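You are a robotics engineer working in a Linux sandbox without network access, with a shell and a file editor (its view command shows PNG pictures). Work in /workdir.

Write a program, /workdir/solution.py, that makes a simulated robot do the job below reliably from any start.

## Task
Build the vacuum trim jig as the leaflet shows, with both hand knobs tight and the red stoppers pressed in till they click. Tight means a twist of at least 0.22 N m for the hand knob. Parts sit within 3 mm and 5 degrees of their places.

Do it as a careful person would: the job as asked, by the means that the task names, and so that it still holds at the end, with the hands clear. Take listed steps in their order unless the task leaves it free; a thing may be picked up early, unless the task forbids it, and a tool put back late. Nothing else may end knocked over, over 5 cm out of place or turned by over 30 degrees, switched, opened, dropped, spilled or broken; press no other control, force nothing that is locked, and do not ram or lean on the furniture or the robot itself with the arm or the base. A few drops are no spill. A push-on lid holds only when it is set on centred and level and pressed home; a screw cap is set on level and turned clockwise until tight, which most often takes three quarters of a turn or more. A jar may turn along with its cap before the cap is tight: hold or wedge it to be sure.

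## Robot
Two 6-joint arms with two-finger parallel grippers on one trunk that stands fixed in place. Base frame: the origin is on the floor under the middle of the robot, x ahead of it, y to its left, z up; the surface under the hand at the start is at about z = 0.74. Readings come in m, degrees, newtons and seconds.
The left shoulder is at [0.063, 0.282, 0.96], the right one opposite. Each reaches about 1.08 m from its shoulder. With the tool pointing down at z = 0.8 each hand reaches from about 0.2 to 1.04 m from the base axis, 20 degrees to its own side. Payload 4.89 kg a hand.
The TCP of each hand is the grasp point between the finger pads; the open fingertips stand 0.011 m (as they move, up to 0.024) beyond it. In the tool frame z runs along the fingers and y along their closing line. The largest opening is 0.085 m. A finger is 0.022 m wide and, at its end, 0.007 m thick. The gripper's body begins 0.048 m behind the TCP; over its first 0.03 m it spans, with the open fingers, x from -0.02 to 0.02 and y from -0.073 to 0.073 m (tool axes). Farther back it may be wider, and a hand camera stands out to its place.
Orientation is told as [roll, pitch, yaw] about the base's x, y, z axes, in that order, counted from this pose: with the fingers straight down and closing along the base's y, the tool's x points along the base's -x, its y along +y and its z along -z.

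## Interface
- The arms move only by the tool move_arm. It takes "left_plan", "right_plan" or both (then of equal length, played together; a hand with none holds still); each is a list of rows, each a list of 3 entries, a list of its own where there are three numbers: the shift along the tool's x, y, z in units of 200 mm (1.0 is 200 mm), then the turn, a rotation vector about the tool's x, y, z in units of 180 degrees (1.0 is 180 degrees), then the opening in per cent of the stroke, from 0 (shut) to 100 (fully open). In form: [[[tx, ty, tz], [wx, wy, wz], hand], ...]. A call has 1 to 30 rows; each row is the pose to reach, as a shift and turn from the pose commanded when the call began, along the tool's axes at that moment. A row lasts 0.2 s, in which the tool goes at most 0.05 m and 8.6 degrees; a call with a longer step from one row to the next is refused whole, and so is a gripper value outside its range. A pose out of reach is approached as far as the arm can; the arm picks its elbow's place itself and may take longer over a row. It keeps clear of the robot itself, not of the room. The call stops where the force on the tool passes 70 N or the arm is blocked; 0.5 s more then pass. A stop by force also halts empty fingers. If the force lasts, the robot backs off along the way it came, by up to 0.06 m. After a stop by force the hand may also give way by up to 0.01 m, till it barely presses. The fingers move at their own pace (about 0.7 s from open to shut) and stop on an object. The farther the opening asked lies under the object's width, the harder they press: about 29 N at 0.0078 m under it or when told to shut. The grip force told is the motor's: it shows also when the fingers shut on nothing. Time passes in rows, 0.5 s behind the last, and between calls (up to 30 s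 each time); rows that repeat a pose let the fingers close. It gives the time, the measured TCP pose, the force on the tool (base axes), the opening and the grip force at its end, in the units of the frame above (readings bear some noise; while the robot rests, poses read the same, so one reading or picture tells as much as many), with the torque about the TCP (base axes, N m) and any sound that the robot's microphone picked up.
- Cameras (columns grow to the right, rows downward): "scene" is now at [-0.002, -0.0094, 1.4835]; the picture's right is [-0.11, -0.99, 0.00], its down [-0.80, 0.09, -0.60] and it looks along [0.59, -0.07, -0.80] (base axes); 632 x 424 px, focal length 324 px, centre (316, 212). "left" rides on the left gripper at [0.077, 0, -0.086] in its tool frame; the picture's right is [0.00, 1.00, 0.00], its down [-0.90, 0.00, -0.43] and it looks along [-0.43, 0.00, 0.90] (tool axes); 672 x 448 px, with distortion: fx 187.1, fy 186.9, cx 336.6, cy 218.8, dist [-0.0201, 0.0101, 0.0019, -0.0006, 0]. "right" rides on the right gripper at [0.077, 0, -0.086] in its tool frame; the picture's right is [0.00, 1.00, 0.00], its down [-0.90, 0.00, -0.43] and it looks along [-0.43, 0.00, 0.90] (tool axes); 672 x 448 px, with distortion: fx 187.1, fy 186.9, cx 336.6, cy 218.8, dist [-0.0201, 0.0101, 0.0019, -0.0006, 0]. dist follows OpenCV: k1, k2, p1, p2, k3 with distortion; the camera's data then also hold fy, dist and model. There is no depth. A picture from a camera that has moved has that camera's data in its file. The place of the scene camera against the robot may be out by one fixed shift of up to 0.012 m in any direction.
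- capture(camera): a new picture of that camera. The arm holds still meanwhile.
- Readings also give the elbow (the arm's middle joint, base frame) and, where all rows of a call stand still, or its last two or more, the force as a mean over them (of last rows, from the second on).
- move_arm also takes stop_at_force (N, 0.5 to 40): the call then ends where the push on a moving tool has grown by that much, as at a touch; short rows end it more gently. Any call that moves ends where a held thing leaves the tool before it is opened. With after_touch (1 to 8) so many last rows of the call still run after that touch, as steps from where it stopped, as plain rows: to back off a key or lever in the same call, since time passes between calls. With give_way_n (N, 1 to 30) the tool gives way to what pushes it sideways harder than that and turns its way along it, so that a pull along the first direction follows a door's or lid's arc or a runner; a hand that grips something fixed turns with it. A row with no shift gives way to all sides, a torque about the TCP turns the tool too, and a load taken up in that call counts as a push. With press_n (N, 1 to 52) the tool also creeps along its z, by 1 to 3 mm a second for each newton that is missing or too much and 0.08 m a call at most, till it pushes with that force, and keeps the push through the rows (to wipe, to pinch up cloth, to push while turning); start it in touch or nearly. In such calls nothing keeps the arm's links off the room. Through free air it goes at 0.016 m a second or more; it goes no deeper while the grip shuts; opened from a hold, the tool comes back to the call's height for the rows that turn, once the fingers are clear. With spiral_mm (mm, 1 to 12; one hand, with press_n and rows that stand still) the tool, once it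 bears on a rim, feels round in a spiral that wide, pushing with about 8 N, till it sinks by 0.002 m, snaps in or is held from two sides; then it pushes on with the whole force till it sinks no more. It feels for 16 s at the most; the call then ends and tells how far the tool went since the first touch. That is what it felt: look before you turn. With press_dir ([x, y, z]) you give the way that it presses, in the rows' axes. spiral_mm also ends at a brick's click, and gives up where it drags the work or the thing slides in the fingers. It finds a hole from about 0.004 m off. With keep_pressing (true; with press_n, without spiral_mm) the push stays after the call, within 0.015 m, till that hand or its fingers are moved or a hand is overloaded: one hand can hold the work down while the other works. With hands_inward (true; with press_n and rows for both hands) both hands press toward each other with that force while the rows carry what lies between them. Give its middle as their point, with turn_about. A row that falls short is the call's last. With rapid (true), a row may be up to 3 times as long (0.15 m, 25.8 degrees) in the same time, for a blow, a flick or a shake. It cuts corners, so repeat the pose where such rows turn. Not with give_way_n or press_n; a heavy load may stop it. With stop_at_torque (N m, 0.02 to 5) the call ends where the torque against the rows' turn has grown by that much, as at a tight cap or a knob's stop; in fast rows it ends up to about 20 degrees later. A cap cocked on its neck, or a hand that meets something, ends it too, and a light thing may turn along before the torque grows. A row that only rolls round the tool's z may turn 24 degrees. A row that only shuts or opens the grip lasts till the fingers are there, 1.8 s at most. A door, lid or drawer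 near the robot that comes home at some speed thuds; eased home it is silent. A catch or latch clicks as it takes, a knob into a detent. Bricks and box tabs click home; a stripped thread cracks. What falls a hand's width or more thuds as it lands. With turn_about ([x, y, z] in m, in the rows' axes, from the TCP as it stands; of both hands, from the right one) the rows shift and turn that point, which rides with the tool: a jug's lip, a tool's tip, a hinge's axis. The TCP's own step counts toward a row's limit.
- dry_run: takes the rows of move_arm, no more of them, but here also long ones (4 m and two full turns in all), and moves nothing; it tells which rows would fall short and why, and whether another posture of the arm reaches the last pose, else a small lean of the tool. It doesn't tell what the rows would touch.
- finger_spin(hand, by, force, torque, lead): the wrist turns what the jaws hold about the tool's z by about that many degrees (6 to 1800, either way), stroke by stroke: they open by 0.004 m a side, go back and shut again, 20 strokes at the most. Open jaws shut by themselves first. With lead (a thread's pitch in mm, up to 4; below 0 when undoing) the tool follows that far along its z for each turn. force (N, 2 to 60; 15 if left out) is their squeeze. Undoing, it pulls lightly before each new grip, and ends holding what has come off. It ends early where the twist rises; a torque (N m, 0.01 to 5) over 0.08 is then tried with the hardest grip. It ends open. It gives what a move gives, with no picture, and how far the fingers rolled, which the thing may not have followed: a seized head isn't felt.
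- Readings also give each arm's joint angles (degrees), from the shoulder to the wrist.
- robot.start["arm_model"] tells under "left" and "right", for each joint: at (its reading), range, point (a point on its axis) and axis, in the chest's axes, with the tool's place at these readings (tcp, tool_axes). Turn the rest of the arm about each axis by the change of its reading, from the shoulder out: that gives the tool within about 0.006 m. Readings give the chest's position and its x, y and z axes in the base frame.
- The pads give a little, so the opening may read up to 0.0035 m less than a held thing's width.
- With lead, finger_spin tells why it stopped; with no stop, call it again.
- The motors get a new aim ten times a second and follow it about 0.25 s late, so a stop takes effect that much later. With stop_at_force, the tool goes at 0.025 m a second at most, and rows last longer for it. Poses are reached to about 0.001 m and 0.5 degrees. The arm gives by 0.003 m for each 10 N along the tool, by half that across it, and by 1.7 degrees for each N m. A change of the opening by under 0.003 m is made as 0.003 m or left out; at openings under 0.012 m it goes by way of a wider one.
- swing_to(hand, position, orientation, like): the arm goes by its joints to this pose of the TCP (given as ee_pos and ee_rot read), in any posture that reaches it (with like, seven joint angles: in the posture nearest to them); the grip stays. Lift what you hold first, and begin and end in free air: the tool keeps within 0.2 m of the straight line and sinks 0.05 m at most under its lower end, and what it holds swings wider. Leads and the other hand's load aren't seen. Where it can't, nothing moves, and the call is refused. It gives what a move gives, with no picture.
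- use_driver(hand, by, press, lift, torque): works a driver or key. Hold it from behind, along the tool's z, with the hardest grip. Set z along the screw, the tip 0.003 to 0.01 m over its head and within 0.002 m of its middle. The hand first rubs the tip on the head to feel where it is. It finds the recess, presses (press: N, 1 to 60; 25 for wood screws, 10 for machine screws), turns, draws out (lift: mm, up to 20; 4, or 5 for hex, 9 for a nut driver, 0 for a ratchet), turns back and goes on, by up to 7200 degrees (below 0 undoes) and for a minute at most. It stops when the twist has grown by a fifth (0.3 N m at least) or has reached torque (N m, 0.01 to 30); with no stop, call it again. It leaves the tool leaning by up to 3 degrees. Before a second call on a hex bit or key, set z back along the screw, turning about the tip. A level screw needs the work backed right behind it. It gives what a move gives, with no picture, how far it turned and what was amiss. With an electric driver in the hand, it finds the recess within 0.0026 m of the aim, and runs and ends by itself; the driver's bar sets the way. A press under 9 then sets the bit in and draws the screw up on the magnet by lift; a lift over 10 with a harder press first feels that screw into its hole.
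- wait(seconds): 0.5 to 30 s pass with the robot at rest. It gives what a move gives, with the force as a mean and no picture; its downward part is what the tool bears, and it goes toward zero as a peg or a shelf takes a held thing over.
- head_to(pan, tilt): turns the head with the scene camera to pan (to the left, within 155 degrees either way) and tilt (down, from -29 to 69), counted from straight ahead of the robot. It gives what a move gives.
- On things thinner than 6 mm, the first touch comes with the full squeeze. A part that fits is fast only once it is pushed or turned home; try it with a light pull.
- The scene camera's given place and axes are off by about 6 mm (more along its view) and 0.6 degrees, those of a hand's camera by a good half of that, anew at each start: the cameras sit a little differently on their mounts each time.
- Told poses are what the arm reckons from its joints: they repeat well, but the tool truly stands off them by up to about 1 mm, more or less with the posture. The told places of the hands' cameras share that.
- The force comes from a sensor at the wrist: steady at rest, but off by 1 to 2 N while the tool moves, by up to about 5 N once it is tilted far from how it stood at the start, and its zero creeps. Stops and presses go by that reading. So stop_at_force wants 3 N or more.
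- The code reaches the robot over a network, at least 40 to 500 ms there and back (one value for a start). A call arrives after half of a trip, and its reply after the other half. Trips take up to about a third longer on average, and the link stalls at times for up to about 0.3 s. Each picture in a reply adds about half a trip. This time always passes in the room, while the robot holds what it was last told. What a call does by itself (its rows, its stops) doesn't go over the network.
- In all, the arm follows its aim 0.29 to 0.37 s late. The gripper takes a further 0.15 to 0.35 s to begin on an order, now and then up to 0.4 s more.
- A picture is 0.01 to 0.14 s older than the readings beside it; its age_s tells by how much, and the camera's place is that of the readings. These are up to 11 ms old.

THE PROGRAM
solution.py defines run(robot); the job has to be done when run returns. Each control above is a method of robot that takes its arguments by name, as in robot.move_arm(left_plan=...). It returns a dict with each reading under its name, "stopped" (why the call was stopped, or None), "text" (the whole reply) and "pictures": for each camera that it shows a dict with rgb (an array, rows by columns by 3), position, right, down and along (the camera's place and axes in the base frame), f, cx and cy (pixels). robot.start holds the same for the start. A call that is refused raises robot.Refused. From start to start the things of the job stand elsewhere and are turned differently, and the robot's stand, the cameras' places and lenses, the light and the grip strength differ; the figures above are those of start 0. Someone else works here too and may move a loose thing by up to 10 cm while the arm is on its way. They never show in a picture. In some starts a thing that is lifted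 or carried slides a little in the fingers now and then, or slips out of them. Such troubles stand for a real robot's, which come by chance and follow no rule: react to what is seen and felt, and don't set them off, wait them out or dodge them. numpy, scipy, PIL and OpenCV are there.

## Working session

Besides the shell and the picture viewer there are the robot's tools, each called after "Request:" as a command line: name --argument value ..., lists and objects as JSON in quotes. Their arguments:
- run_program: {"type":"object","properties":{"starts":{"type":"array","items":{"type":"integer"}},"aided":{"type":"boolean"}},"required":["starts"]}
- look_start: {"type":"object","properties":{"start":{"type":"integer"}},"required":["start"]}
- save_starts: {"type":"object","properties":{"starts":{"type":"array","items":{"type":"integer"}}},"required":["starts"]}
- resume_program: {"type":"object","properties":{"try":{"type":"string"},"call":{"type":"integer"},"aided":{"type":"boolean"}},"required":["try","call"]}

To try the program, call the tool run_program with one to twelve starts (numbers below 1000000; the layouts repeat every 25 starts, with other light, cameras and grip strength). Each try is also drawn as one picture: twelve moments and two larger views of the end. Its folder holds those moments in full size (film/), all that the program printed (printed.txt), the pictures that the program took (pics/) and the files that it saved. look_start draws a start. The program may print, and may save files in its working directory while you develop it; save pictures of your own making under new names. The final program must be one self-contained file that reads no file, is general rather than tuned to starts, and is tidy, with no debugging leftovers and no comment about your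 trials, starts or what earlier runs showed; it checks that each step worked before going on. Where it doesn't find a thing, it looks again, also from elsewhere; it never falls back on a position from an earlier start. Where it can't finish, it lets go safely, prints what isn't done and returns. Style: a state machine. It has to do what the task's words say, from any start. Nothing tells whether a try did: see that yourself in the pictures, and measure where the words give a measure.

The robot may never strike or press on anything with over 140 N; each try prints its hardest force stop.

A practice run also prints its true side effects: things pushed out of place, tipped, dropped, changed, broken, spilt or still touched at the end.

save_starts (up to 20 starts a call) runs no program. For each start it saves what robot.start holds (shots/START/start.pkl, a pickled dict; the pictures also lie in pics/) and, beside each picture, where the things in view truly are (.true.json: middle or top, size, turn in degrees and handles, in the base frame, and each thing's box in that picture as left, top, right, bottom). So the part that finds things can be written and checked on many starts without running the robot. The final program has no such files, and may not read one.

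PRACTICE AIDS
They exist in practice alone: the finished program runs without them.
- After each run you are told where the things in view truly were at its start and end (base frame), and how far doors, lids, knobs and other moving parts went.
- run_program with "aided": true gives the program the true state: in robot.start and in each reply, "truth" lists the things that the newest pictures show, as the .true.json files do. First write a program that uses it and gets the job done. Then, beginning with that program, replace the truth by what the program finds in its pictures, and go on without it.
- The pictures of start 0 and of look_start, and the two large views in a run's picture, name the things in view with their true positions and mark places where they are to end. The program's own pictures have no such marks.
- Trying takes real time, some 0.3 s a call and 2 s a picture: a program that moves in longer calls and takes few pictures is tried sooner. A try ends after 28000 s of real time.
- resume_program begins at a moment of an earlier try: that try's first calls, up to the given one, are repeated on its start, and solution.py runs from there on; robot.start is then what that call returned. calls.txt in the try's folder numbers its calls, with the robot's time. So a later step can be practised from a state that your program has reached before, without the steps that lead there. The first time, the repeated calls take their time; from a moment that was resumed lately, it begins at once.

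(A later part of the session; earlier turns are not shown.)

```bash
cd /workdir; cat src/gg_fallen.py; cat src/i_arm.py
```

```text
# ---------------------------------------------------------------- finding large parts that have fallen

FLIPS = [pose(R=np.diag(signs)) for signs in ((1, 1, 1), (-1, -1, 1), (1, -1, -1), (-1, 1, -1))]
SIDES_DOWN = Rotation.from_euler('xy', [(0, 0)] * 3 + [(90, 0), (-90, 0), (0, 90), (0, -90), (180, 0)], degrees=True)


class Clues:
    """What a view shows of unknown parts of a colour, for rating very many poses at once."""

    def __init__(self, view, colour):
        rgb = view.smooth / view.camera.white
        alike, edges = np.float32(likeness(colour, rgb)), edge_field(rgb, 0.05)
        fresh = ramp((view.known_edges * unit(edges)).sum(-1), 0.85, 0.4) * ndimage.maximum_filter(alike, 5)
        worth = 0.5 * alike * np.maximum(view.strange, 0) - 0.4 * (1 - alike)
        self.view = view
        self.layers = np.float32(np.dstack([edges * fresh[..., None], np.ones(alike.shape), worth]) * view.open[..., None])

    def at(self, points, blur):
        return read(cv2.GaussianBlur(self.layers, (0, 0), blur), self.view.project(points))

    def scores(self, shape, poses, blur):
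        """The evidence for a shape at each of the poses, in mm of its edges."""
        eyes = inverse(poses)[:, :3] @ np.r_[self.view.eye, 1]
        points, along, length = shape.outline(eyes)
        points, ahead, faces = (p @ poses[:, :3, :3].transpose(0, 2, 1) + poses[:, None, :3, 3]
                                for p in (points, points + along * MM, shape.faces[:, :3]))
        found, direction = self.at(points, blur), doubled(self.view.project(ahead) - self.view.project(points))
        edges = (found[..., :2] * direction).sum(-1) * blur ** 0.7 - 0.2 * found[..., 2]
        return (length / MM * edges).sum(1) + (shape.showing(eyes) / MM ** 2 * self.at(faces, blur)[..., 3]).sum(1) / 6


def tumbled_poses(views, kind, region, others):
    """The likeliest poses of a large part that may lie in any way: of many at random, the best are varied and kept."""
    random, shape, count = np.random.default_rng(len(others)), SHAPES[kind].sketch(50), 6000
    clues = [Clues(view, Counter(shape.colours).most_common(1)[0][0]) for view in views]
    corners, extent = shape.corners - shape.middle, np.ptp(shape.corners, axis=0)

    def rated(middles, turns, blur):
        poses = np.tile(np.eye(4), (len(middles), 1, 1))
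        poses[:, :3, :3] = turns.as_matrix()
        middles[:, 2] = np.maximum(middles[:, 2], TABLE - (poses[:, 2, :3] @ corners.T).min(1))
        poses[:, :3, 3] = middles - turns.apply(shape.middle)
        return poses, sum(clue.scores(shape, poses, blur) for clue in clues)

    spots = np.array([region.points(0.008, level).reshape(-1, 3) for level in (0.01, 0.03, 0.05)])
    spots += (top_of(others, spots[0]) - TABLE)[:, None] * UP
    chance = np.exp(12 * np.mean([clue.at(spots, 5)[..., 3] for clue in clues], 0)).ravel()
    middles = random.choice(spots.reshape(-1, 3), count, p=chance / chance.sum())
    middles[::2, 2] = TABLE
    turns = (Rotation.from_rotvec(random.uniform(0, 2 * np.pi, (count, 1)) * UP)
             * Rotation.from_rotvec(random.normal(size=(count, 3)) * random.uniform(0, 0.4, (count, 1)))
             * SIDES_DOWN[random.integers(3 if kind in ('rack', 'gasket', 'nest') else 7, size=count)])
    poses, scores = rated(middles, turns, 4)
    for kept, step in zip(np.geomspace(70, 5, 14).astype(int), np.geomspace(0.01, 0.001, 14)):
        brood = 1500 // kept
        parents = np.repeat(poses[np.argsort(-scores)[:kept]], brood, 0)
        noise = step * random.standard_t(2, (len(parents), 6)) * (random.random((len(parents), 6)) < 0.5)
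        noise[::brood] = 0
        turns = Rotation.from_matrix(parents[:, :3, :3])
        poses, scores = rated(parents[:, :3, 3] + turns.apply(shape.middle + noise[:, :3] * np.sqrt(extent / 0.06)),
                              turns * Rotation.from_rotvec(2.5 * noise[:, 3:] / np.sqrt(extent @ extent - extent ** 2)),
                              max(step / 0.0025, 1))
        best = np.arange(kept) * brood + scores.reshape(kept, brood).argmax(1)
        poses, scores = poses[best], scores[best]
    return list(poses)


def fallen_part(views, kinds, starts, last, others):
    """The part, of any of the kinds and any way round, that the views bear out best near one of the poses, or None.

    Of ways round that look alike, it takes the one nearest to how the part lay last.
    """
    guesses = []
    for T in starts:
        first = Thing(kinds[0], T)
        refine(views, [first], FREE, NEAR, others)
        if Rating(views, first, others).borne_out and clearance(first.shape.hull, first.pose[None], others).min() > -0.008:
            for kind, flip in product(kinds, FLIPS):
                middle = first.shape.middle * (0, 0, 1)
                thing = Thing(kind, first.pose @ pose(middle) @ flip @ pose(-middle))
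                alike = np.trace(last.get(kind, np.eye(4))[:3, :3].T @ thing.pose[:3, :3])
                guesses.append((Rating(views, thing, others).evidence + 2 * alike, thing))
    _, thing = max(guesses, key=lambda guess: guess[0], default=(0, None))
    if thing:
        refine(views, [thing], FREE, NEAR[1:], others)
    return thing


def find_fallen(views, wanted, known, region, last):
    """The wanted large parts, a kind for each, as far as close views show them, however they lie."""
    found = []
    for kinds, foot, level in LARGE:
        mine = [kind for kind in wanted if kind in kinds]
        while mine:
            others, names = known + found, sorted(set(mine))
            fresh = [view.discounting(others) for view in views]
            starts = flat_candidates(views, names[0], pose(foot * MM * UP), level * MM, region, 1, others)
            thing = fallen_part(fresh, names, starts + tumbled_poses(fresh, names[0], region, others), last, others)
            if not thing:
                break
            found.append(thing)
            mine.remove(thing.kind)
    return found


# ---------------------------------------------------------------- moving an arm

STROKE = 0.085
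BRISK, GENTLE, SLOW, CREEP = (0.08, 18), (0.05, 12), (0.005, 2), (0.0015, 1)    # m and degrees a row


class Upset(Exception):
    """Something has happened that the running state can't go on from."""


def between(A, B, share):
    return pose(A[:3, 3] + share * (B[:3, 3] - A[:3, 3]), A[:3, :3] @ from_rotvec(share * rotvec(A[:3, :3].T @ B[:3, :3])))


def paced(path, pace):
    """Rows along a path that start and end gently."""
    effort = np.r_[0, np.cumsum([max(np.divide(gap(a, b), pace)) for a, b in pairwise(path)])]
    shares = np.linspace(0, 1, int(1.5 * effort[-1]) + 2)[1:-1]
    marks = np.interp(shares ** 2 * (3 - 2 * shares) * effort[-1], effort, np.arange(len(path)))
    return [between(path[int(mark)], path[int(mark) + 1], mark % 1) for mark in marks] + [path[-1]]


class Arm:
    """One arm with its camera, the pose and opening that it was last told, and what it holds."""

    def __init__(self, robot, hand):
        self.robot, self.hand, self.reading = robot, hand, robot.start
        self.kinematics, self.camera = Kinematics(hand, robot.start), Camera()
        self.aim, self.opening = self.tool, STROKE
        self.load = self.hold = None
        self.shunned = []    # poses at which a grasp has failed
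        self.headroom = 0    # kept over all known things, against what may lie on them unseen
        self.home = self.kinematics.tool(np.array([95 * self.kinematics.side, 0.3, TABLE + 0.31, 0, 0, 0]))

    @property
    def tool(self):
        turned = Rotation.from_euler('xyz', self.reading[self.hand + '_ee_rot'], degrees=True)
        return pose(self.reading[self.hand + '_ee_pos'], turned.as_matrix() @ FINGERS_DOWN)

    @property
    def width(self):
        return self.reading[self.hand + '_width']

    @property
    def force(self):
        return np.array(self.reading[self.hand + '_ft_force'])

    @property
    def torque(self):
        return np.array(self.reading[self.hand + '_torque'])

    def play(self, steps, **options):
        """Goes through poses and openings, one a row; tells whether the touch or twist that was asked for came."""
        for first in range(0, len(steps), 30):
            goal, rows = self.aim, []
            for step in steps[first:first + 30]:
                goal, self.opening = (step, self.opening) if np.ndim(step) else (goal, float(np.clip(step, 0, STROKE)))
                change = inverse(self.aim) @ goal
                rows.append([(change[:3, 3] / 0.2).tolist(), (rotvec(change[:3, :3]) / np.pi).tolist(),
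                             100 * self.opening / STROKE])
            self.reading = self.robot.move_arm(**{self.hand + '_plan': rows}, **options)
            stopped = self.reading['stopped']
            drifted = 'rapid' in options and max(np.divide(gap(self.tool, goal), (0.001, 0.6))) > 1
            replaced = stopped or 'press_n' in options or 'out of reach' in self.reading['text']
            self.aim = self.tool if drifted or replaced else goal
            note('   play', self.hand[0], len(rows), options, 'off', (self.tool - goal)[:3, 3] * 1e3, 'F', self.force, 'w %.1f' % (self.width * 1e3), (self.reading['stopped'] or '').replace('the force on the tool changed by as much as was asked', 'FORCE').split('; the commanded')[0], extra(self.reading))  #D
            if self.load:
                self.load.pose = self.tool @ self.hold
            if stopped and 'asked' not in stopped:
                raise Upset(stopped)
            if stopped:
                return True
        return False

    def move(self, goal, pace=GENTLE):
        """Goes straight to a pose through free air."""
        self.play(paced([self.aim, goal], pace), rapid=True)

    def feel(self, path, pace, force):
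        """Goes evenly along a path; tells whether it met something."""
        rows = []
        for start, end in pairwise([self.aim, *path]):
            count = int(max(np.divide(gap(start, end), pace))) + 1
            rows += [between(start, end, (k + 1) / count) for k in range(count)]
        return self.play(rows, stop_at_force=force)

    def settle(self, goal, points):
        """Goes to a pose so closely that these points of the load stand right over their places.

        The arm makes no step under a millimetre, so it comes up to the pose again and again till it lands well.
        """
        points, middle = apply(self.hold, points), apply(self.hold, np.mean(points, 0))
        self.move(goal)
        for count in range(1, 14):
            miss = np.linalg.norm((apply(goal, points) - apply(self.tool, points))[:, :2], axis=1).max()
            note('   settle %d %.2f' % (count, miss * 1e3))  #D
            if miss < (0.3 + 0.025 * count) * MM:
                return
            error = np.r_[(apply(goal, middle) - apply(self.tool, middle))[:2], 0, 0, 0,
                          rotvec(goal[:3, :3] @ self.tool[:3, :3].T)[2]]
            aim = twisted(self.aim, error / min(count, 3), apply(self.tool, middle))
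            away = twisted(aim, spread((0.002, 0.002, 0.003), (0, 0, 1.2)), aim[:3, 3])
            self.play([away, away, aim])

    def lower(self, way, pace, force):
        return self.feel([shifted(self.aim, -way * UP)], pace, force)

    def look(self):
        view = View(self.robot.capture(camera=self.hand)['pictures'][self.hand], self.camera, self.width)
        if self.load:
            self.load.pose = view.tool @ self.hold
        return view

    def room(self, tools, obstacles):
        """The room that hand and load have to spare at each of the tool's poses."""
        width, tools = round(self.width, 3), pose(-self.headroom * UP) @ tools
        room = hand_room(self, *hand_hull(*sorted((width, width if self.load else round(self.opening, 3)))), tools, obstacles)
        return np.minimum(room, clearance(self.load.shape.hull, tools @ self.hold, obstacles).min(0)) if self.load else room

    def within_reach(self, stances):
        """The poses of stances, each drawn in or pushed out as far as the arm needs to take it."""
        shifts = np.outer(sorted(np.arange(-150, 151) * 0.002, key=abs), (0, 1, 0, 0, 0, 0))
        first = (self.kinematics.slack(stances[:, None] + shifts) >= -0.002).argmax(1)
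        return np.array([self.kinematics.tool(stance) for stance in stances + shifts[first]])

    def route(self, goal, obstacles):
        """The legs of a way to a pose: up, across and down, as low as clears the obstacles."""
        start, end = (self.kinematics.stance(T) for T in (self.aim, goal))
        shares = np.linspace(0, 1, int(max(gap(self.aim, goal)[0] / 0.015, np.abs(end - start).max() / 6)) + 3)[:, None]
        line = np.array([self.kinematics.tool(stance) for stance in start + shares * (end - start)])
        line[:, :3, 3] = self.aim[:3, 3] + shares * (goal[:3, 3] - self.aim[:3, 3])
        line = self.kinematics.stance(line)
        hang = max(self.tool[2, 3] - self.load.corners[:, 2].min(), 0.024) if self.load else 0.024
        ways = []
        for height in max(TABLE + 0.07 + hang, min(start[2], end[2])) + np.arange(0, 0.24, 0.015):
            raised = line.copy()
            raised[:, 2] = np.maximum(line[:, 2], height)
            across = self.within_reach(raised)
            ways.append((min(self.room(across, obstacles).min(), 0.007) - 0.002 * height, raised, across))
            if ways[-1][0] >= 0.007 - 0.002 * height:
                break
        _, raised, across = max(ways, key=lambda way: way[0])
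        up, down = (self.within_reach(np.linspace(a, b, 12)) for a, b in ((start, raised[0]), (raised[-1], end)))
        note('  route %.3f room %.1f' % (raised[:, 2].max(), 1e3 * self.room(across, obstacles).min()), end)  #D
        return [leg for leg in ([self.aim, *up[1:]], across, [*down[:-1], goal]) if max(gap(leg[0], leg[-1])) > 1e-4]

    def travel(self, goal, obstacles):
        """Goes to a pose over the obstacles."""
        calls = [[]]
        for leg in self.route(goal, obstacles):
            rows = paced(leg, GENTLE if self.load else BRISK)
            if len(calls[-1]) + len(rows) > 30:
                calls.append([])
            calls[-1] += rows
        for rows in calls:
            self.play(rows, rapid=True)

    def viewpoint(self, point, height, slant, obstacles, spins=range(-150, 151, 30), earlier=()):
        """Cost and pose of the best view of a point, slant degrees off the fingers' line, unlike the earlier views."""
        way = point - self.kinematics.shoulder
        pan = np.degrees(np.arctan2(way[1], way[0])) + 9 * self.kinematics.side
        tools, costs = [], []
        for lean, spin, rise in product((-24, -12, 0, 12, 24, 36), spins, (0, 0.03, 0.07, 0.15)):
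            R = turn('z', pan) @ turn('y', -lean) @ turn('z', spin) @ FINGERS_DOWN
            sight, offset = R @ turn('y', -slant)[:, 2], R @ CAMERA_MOUNT[:3, 3]
            eye = point + sight * (height + rise + offset[2] - point[2]) / sight[2]
            tools.append(pose(eye - offset, R))
            alike = max((ramp(angle_between(eye - point, view.eye - point), 45, 0) for view in earlier), default=0)
            costs.append(abs(lean) / 40 + rise / 0.05 + 3 * alike + 2 * ramp(sight[2], -0.8, -0.5))
        tools, stances = np.array(tools), self.kinematics.stance(np.array(tools))
        costs = np.array(costs) + np.abs(stances[:, 5] - self.kinematics.stance(self.aim)[5]) / 400
        around = point + np.r_[np.eye(3), -np.eye(3)[:2]] * 0.008
        others = [thing for thing in obstacles if not thing.touches(point, 0.002)]
        usable = np.flatnonzero(self.kinematics.slack(stances) > 0)
        usable = usable[self.room(tools[usable], obstacles) > 0.006]
        hidden = [hidden_by(others, around, (tools[k] @ CAMERA_MOUNT)[:3, 3]).mean() for k in usable]
        return min(zip(costs[usable] + 6 * np.array(hidden), tools[usable]), key=lambda way: way[0], default=(np.inf, None))
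```

```bash
cd /workdir; cat src/c_parts.py; cat src/y_dev.py src/x8.py; cat tools/pk.py tools/lib.py tools/see.py
```

```text
# ---------------------------------------------------------------- the parts

def base_shape():
    shape = Shape(4.0)
    shape.block(350, 190, 3, 25, 'wood', corner=6)
    shape.paint(rounded(160.3, 20), 25, 'yellow', (0, -79))
    shape.prints.append(np.c_[rounded(76, 18) + (0, -79), np.full(5, 25)] * MM)
    for side in (-1, 1):
        shape.paint(rounded(261.2, 17), 25, None, (0, 52 * side))
        shape.paint(circle(16.5), 25, None, (153 * side, 66))
        shape.paint(circle(8.5), 25, None, (153 * side, -66))
        shape.rod(7.7, 30, 112.5, None, (80 * side, 0))
    return shape


def rack_shape():
    shape = Shape(4.0)
    shape.block(340, 90, 0, 19, 'board', corner=5)
    for y in (-24, 24):
        for x, diameter in ((-140, 11.6), (-84, 9.6), (84, 12.7), (140, 17.8)):
            shape.paint(circle(diameter), 19, None, (x, y))
        for x in (-28, 28):
            shape.rod(6, 19, 25, None, (x, y))
    return shape


def rest_shape():
    shape = Shape(4.0)
    shape.block(80, 16, 0, 4, 'wood')
    for x in (-45, 45):
        shape.block(10, 120, 0, 14, 'wood', at=(x, 0))
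    return shape


def leaflet_shape():
    shape = Shape(8.0)
    page = pose((0, -0.0965, 0.002), turn('x', 62))
    shape.block(420, 297, -3, 0, 'white', at=(0, 148.5), frame=page)
    shape.prints.append(apply(page, np.c_[rounded(460, 320) + (0, 155), np.zeros(5)] * MM))
    shape.solid(rounded(420, 100), 0, 160, (0, 47))
    return shape


def backdrop_shape():
    """What the hands keep out of: the back of the bench, where other things stand, and the wall behind it."""
    shape = Shape(8.0)
    shape.solid(rounded(1600, 200), 0, 50, (0, 365))
    shape.solid(rounded(1600, 200), 0, 190, (0, 390))
    shape.solid(rounded(1600, 200), 0, 900, (0, 500))
    return shape


def long_wall_shape():
    shape = Shape(3.0)
    shape.solid(rounded(260, 11), 0, 63, (0, -2.5))
    shape.skin(rounded(260, 16), 0, 63, 'brown')
    top = [(-130, -8), (-130, 8)]
    for x in (-115, 0, 115):
        top += [(x - 8, 8), (x - 8, 3), (x + 8, 3), (x + 8, 8)]
    top += [(130, 8), (130, -8), (-130, -8)]
    for a, b in zip(top, top[1:]):
        if a[1] == b[1] == 8:
            shape.solid(rounded(b[0] - a[0], 10), 0, 63, ((a[0] + b[0]) / 2, 3))
        if a[1] != 3:
            shape.line([(*a, 0), (*a, 63)])
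        for z in (0, 63):
            shape.line([(*a, z), (*b, z)], spacing=2.0 if np.hypot(*np.subtract(a, b)) < 20 else 4.0)
    return shape


def cross_wall_shape(holes=False, nipple=False):
    shape = Shape(3.0)
    shape.block(15, 97, 0, 55, 'wood')
    if holes:
        for x in (-7.5, 7.5):
            for y in (-22, 22):
                shape.paint(circle(24), x, None, (-24.5, y), ALONG_X)
    if nipple:
        shape.paint(circle(7.5), -7.5, None, (-27, 0), ALONG_X)
        shape.rod(17.5, 7.5, 12, 'brass', (-27, 0), ALONG_X)
        shape.rod(11.5, 12, 29.3, 'brass', (-27, 0), ALONG_X)
    return shape


def gasket_shape():
    shape = Shape(4.0)
    shape.skin(rounded(260, 120), 0, 4, 'green')
    for z in (0, 4):
        shape.loop(rounded(260, 120), z)
        shape.paint(rounded(132, 88), z, None)
        for side in (-1, 1):
            shape.paint(rounded(13, 88), z, None, (100.5 * side, 0))
    for side in (-1, 1):
        for z in (0, 4):
            shape.paint(circle(9.6), z, None, (80 * side, 0))
        shape.solid(rounded(260, 16), 0, 4, (0, 52 * side))
        shape.solid(rounded(28, 100), 0, 4, (80 * side, 0))
        shape.solid(rounded(23, 100), 0, 4, (118.5 * side, 0))
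    return shape


def nest_shape():
    shape = Shape(4.0)
    shape.block(270, 128, 0, 12, 'black', corner=10)
    shape.block(96, 42, 12, 28, 'black', corner=10)
    shape.paint(rounded(250.8, 110.8, 15.9), 12, None)
    shape.paint(rounded(245.2, 105.2, 13.1), 12, 'black')
    for side in (-1, 1):
        shape.paint(circle(9.9), 12, None, (80 * side, 0))
        shape.paint(circle(12), 12, None, (62 * side, -32))
        shape.paint(circle(10.5), 28, None, (28 * side, 0))
    return shape


def crown_shape():
    shape = Shape(2.5)
    shape.block(96, 42, 0, 22, 'yellow', corner=10)
    shape.paint(rounded(84.3, 30.3, 9.5), 22, None)
    shape.paint(rounded(79.7, 25.7, 7.2), 22, 'yellow')
    for side in (-1, 1):
        for z in (0, 22):
            shape.paint(circle(11), z, None, (28 * side, 0))
    return shape


def turned_shape(colour, steps, bore=None):
    """A round part from its steps, each a diameter and the height of its top."""
    shape, low = Shape(1.8), 0
    for diameter, high in steps:
        shape.rod(diameter, low, high, colour)
        low = high
    for z in (0, low) if bore else ():
        shape.paint(circle(bore), z, None)
    return shape


def ball_shape():
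    shape = turned_shape('steel', [(7.5, 14), (15.5, 24), (6, 28.5)])
    shape.ball(12, 34, 'steel')
    return shape


def knob_shape():
    shape = Shape(2.2)
    shape.rod(18, 0, 2, 'brass')
    shape.paint(circle(8), 0, None)
    shape.rod(19.6, 2, 14, 'black')
    shape.block(44, 12, 14, 30, 'black', corner=3, bevel=0.4)
    return shape


SHAPES = {'base': base_shape(), 'rack': rack_shape(), 'rest': rest_shape(), 'leaflet': leaflet_shape(),
          'backdrop': backdrop_shape(), 'long wall': long_wall_shape(),
          'plain wall': cross_wall_shape(), 'baffle': cross_wall_shape(holes=True),
          'hose wall': cross_wall_shape(nipple=True), 'gasket': gasket_shape(), 'nest': nest_shape(),
          'crown': crown_shape(), 'ball': ball_shape(), 'knob': knob_shape(),
          'bushing': turned_shape('brass', [(15.6, 15.5), (24, 24)], bore=9.3),
          'stopper': turned_shape('red', [(10.6, 9), (17.6, 21)]),
          'ring': turned_shape('steel', [(22, 10)], bore=8.6), 'dowel': turned_shape('steel', [(9.2, 34)])}


# ---------------------------------------------------------------- development harness
import builtins, pickle, time, glob, os, traceback, resource
np.set_printoptions(precision=2, suppress=True, linewidth=200)
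_log = open('log.txt', 'w'); _t0 = time.time(); builtins.print('   0.0 began', time.ctime(), file=_log); _P = [None]
def note(*a):
    builtins.print('%6.1f' % (_P[0].clock if _P[0] else 0), *a, file=_log, flush=True)
_KNOWN = ('clock', 'left_', 'right_', 'chest', 'head pan', 'truth')
def extra(r):
    return ' / '.join(l for l in r['text'].split('\n') if l.strip() and not l.startswith(_KNOWN) and 'joints allow' not in l and l != r['stopped'])[:400]
class Proxy:
    def __init__(s, robot):
        s.r = robot; s.start = robot.start; s.Refused = robot.Refused; s.calls = 0; s.clock = robot.start['clock']; s.truth = robot.start.get('truth'); s.pics = 0
    def __getattr__(s, name):
        f = getattr(s.r, name)
        def call(**k):
            s.calls += 1; r = f(**k); s.clock = r.get('clock', s.clock); s.truth = r.get('truth') or s.truth
            return r
        return call
class _Pickler(pickle.Pickler):
    def persistent_id(s, o):
        if isinstance(o, type) and globals().get(o.__name__) is o and o.__module__ == Thing.__module__: return ('class', o.__name__)
        if isinstance(o, Shape): return ('shape', [k for k in SHAPES if SHAPES[k] is o][0])
        if isinstance(o, Proxy): return ('robot', 0)
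        if isinstance(o, np.ndarray) and o.dtype == np.float32 and o.shape[:2] == (448, 672): return ('none', 0)
class _Unpickler(pickle.Unpickler):
    def persistent_load(s, p):
        return globals()[p[1]] if p[0] == 'class' else SHAPES[p[1]] if p[0] == 'shape' else _P[0] if p[0] == 'robot' else None
def dump(o, f):
    with open(f, 'wb') as h: _Pickler(h).dump(o)
def undump(f):
    import gc
    o = _Unpickler(open(f, 'rb')).load()
    for v in gc.get_objects():
        if isinstance(v, View) and v.__dict__.get('smooth', 0) is None: del v.__dict__['smooth']
    return o
def checkpoint(job, state):
    p = _P[0]; note('== %s call %d real %.0f cpu %.0f mem %.0f' % (state.__name__, p.calls, time.time() - _t0, time.process_time(), resource.getrusage(0).ru_maxrss / 1e3), getattr(job.part, 'kind', ''))
    if state.__name__ in SAVE_AT: dump((job, state.__name__, p.calls), 'state_%04d_%.1f.pkl' % (p.calls, p.clock))
def keep(tag, views, things):
    p = _P[0]; dump((views, things), 'see_%04d_%s.pkl' % (p.calls, tag))
SAVE_AT = ('choose', 'carry', 'recover')
def run(robot):
    p = _P[0] = Proxy(robot)
    try:
        if p.clock > 0:
            start = os.getcwd().split('_start')[-1]
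            note('resume', os.getcwd(), p.clock); f = min(sorted(glob.glob('/workdir/runs/*_start%s/state_*.pkl' % start))[::-1], key=lambda f: abs(float(f[:-4].split('_')[-1]) - p.clock))
            job, name, p.calls = undump(f); note('resumed', f)
            if abs(float(f[:-4].split('_')[-1]) - p.clock) > 1:
                for a in job.arms: a.reading = p.start; a.aim = a.tool
            if 'patch' in globals(): name = patch(job) or name
            job.run(getattr(job, name))
        else:
            job = Job(p)
            job.run(job.find_base)
    except Exception:
        note(traceback.format_exc()); print(traceback.format_exc()[-700:])

# experiment: the large parts only, each dropped once on its way
_rng = np.random.default_rng(int(time.time()) % 100000 + os.getpid())
_old_choose, _old_carry = Job.choose, Job.carry
def _choose(self):
    if not hasattr(self, 'dropped'):
        self.dropped = Counter()
        self.bench.open_seats = [e for e in self.bench.open_seats if e[0].kind not in SKIP]
    return _old_choose(self)
def _carry(self):
    arm, part = self.arm, self.part
    key = part.kind, len(self.bench.open_seats)
    if self.dropped[key] or _rng.random() > CHANCE:
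        self.dropped[key] += 1
        return _old_carry(self)
    self.dropped[key] += 1
    goal = shifted(self.transfer.end, (self.step.entry - self.drop + 0.012) * UP) @ inverse(arm.hold)
    rows = [r for leg in arm.route(goal, self.obstacles(part)) for r in paced(leg, GENTLE)]
    k = min(int(_rng.choice([5, 6, 7, 8])), len(rows) - 3)
    arm.play(rows[:k] + [arm.width + 0.03] + rows[k:k + 1], rapid=True)
    arm.play([0])
    note('FORCED DROP', part.kind, k)
    raise Upset('forced drop')
def _named(f, name):
    f.__name__ = name; setattr(Job, name, f)
_named(_choose, 'choose'); _named(_carry, 'carry')
SKIP, CHANCE = SMALL + ('crown',), 0.8
from lib import *
import os
os.chdir('/tmp'); exec(open('/workdir/src/y_dev.py').read().split('SAVE_AT =')[0].replace("open('log.txt', 'w')","None"))
Thing.__module__='x'
def note(*a): pass
def seen(run,pat):
    return [(os.path.basename(f)[4:-4],*undump(f)) for p in pat.split(',') for f in sorted(glob.glob('/workdir/runs/%s*/see_%s*.pkl'%(run,p)))]
import sys,glob,pickle,time
sys.path.insert(0,'/workdir/tools')
for _f in sorted(glob.glob('/workdir/src/[a-w]*_*.py')): exec(compile(open(_f).read(),_f,'exec'))
from data import load
def note(*a): pass
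np.set_printoptions(precision=2,suppress=True,linewidth=170)
def draw(view,things,scale=2,crop=None,colour=(0,255,0),mask=False,occl=True):
    im=view.rgb.copy()
    if mask: im[view.open==0]=im[view.open==0]//2+np.array([0,0,100],np.uint8)
    x0,y0,x1,y1=crop or (0,0,im.shape[1],im.shape[0])
    im=cv2.warpAffine(im,np.array([[scale,0,(0.5-x0)*scale-0.5],[0,scale,(0.5-y0)*scale-0.5]],float),(int((x1-x0)*scale),int((y1-y0)*scale)),flags=cv2.INTER_CUBIC)
    for i,(shape,T) in enumerate([(t.shape,t.pose) for t in things]):
        p,a,l=(q[0] for q in shape.outline(apply(inverse(T),view.eye)[None]))
        P=apply(T,p[l>0])
        if occl: P=P[~hidden_by(things[:i]+things[i+1:],P,view.eye)]
        uv=view.project(P); uv=uv[view.shows(uv)]
        for u in (uv+0.5-(x0,y0))*scale-0.5: cv2.circle(im,(int(round(u[0])),int(round(u[1]))),0 if scale<3 else 1,colour,-1)
    return im
def sheet(ims,cols,f='/workdir/view/a.png'):
    h=max(i.shape[0] for i in ims); w=max(i.shape[1] for i in ims)
    W=np.zeros((h*((len(ims)+cols-1)//cols),w*cols,3),np.uint8)
    for k,i in enumerate(ims): W[k//cols*h:k//cols*h+i.shape[0],k%cols*w:k%cols*w+i.shape[1]]=i
    cv2.imwrite(f,W[...,::-1])
def label(im,t,row=0):
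    cv2.putText(im,str(t),(2,12+12*row),0,0.42,(0,0,0),3); cv2.putText(im,str(t),(2,12+12*row),0,0.42,(255,255,0),1); return im
def truth_base(d):
    b=[t for t in d['things'] if t['name']=='jig base'][0]; return flat_pose(*b['centre'][:2],TABLE,b['yaw'])
def calibrated(s,tags=('survey','calib')):
    d=load(s); M=pickle.load(open('/workdir/view/mounts.pkl','rb')); cams={h:Camera() for h in HANDS}; vs=[]
    for h in HANDS:
        if (s,h) in M: cams[h].mount=M[s,h]
    vs=[View(l['pic'],cams[l['cam']],0.0853) for l in d['log'] if l['tag'] in tags]
    d['views']=vs; d['cams']=cams; d['base']=M[s,'baseleft']; d['bench']=d['base']@flat_pose(0,0,0,180*(s==3))
    for c in cams.values():
        if any(v.camera is c for v in vs): c.balance([v for v in vs if v.camera is c],Region(d['bench'],(-.45,.45),(-.26,.2)).points(0.02).reshape(-1,3))
    return d
def crop_at(v,P,mm=32,px=160):
    uv=v.project(np.array(P)); 
    if not v.shows(uv): return None
    r=np.linalg.norm(v.eye-P); z=unit(np.array(P)-v.eye); x=unit(np.cross(z,UP+1e-6)); y=np.cross(z,x)
    g=(np.arange(px)-px/2+0.5)/px*2*mm*1e-3
    X=np.array(P)+g[None,:,None]*x+g[:,None,None]*y
    return cv2.remap(v.rgb,np.float32(v.project(X)),None,cv2.INTER_CUBIC)
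NAMES={'jig base':'base','small parts board':'rack','long wall':'long wall','plain end wall':'plain wall','holed baffle':'baffle','hose end wall':'hose wall','fiber gasket':'gasket','resin nest':'nest','crown block':'crown','tooling ball':'ball','hand knob':'knob','flanged bushing':'bushing','port stopper':'stopper','spacer ring':'ring','dowel pin':'dowel'}
def truth_poses(d):
    out=[]
    for t in d['things']:
        if t['name'] in NAMES and t['tilt']==0:
            T=flat_pose(*t['centre'][:2],t['foot_top_z'][0],t['yaw'])
            if t['name']=='hose end wall': T=T@pose((-0.011,0,0))
            if t['name']=='jig base': T=d['base']
            out.append((NAMES[t['name']],T))
    if not any(k=='rack' for k,T in out): out.append(('rack',d['base']@pose((0,-0.172,0))))
    return out

def truth_err(d,th):
    best=None
    for t in d['things']:
        if NAMES.get(t['name'])==th.kind:
            e=(th.middle-t['centre'])*1e3
            if best is None or np.linalg.norm(e)<best[0]: best=(np.linalg.norm(e),wrap(yaw_of(th.pose)-t['yaw']),angle_between(th.pose[:3,2],UP)-t['tilt'])
    return best or (999,0,0)
from lib import *
import os
os.chdir('/tmp'); exec(open('/workdir/src/y_dev.py').read().split('SAVE_AT =')[0].replace("open('log.txt', 'w')","None"))
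Thing.__module__='x'
# usage: see.py run pattern [crop mm] [cols] [scale]
run=sys.argv[1]; files=[f for p in sys.argv[2].split(',') for f in sorted(glob.glob('/workdir/runs/%s*/see_%s*.pkl'%(run,p)))]
crop=eval(sys.argv[3]) if len(sys.argv)>3 else None; cols=int(sys.argv[4]) if len(sys.argv)>4 else 2; scale=float(sys.argv[5]) if len(sys.argv)>5 else 1
ims=[]
for f in files:
    views,things=undump(f)
    for v in views[:6]:
        ims.append(label(draw(v,things if os.environ.get('RAW') is None else [],scale,crop),os.path.basename(f)[4:-4]))
sheet(ims,cols); print(len(ims))
```

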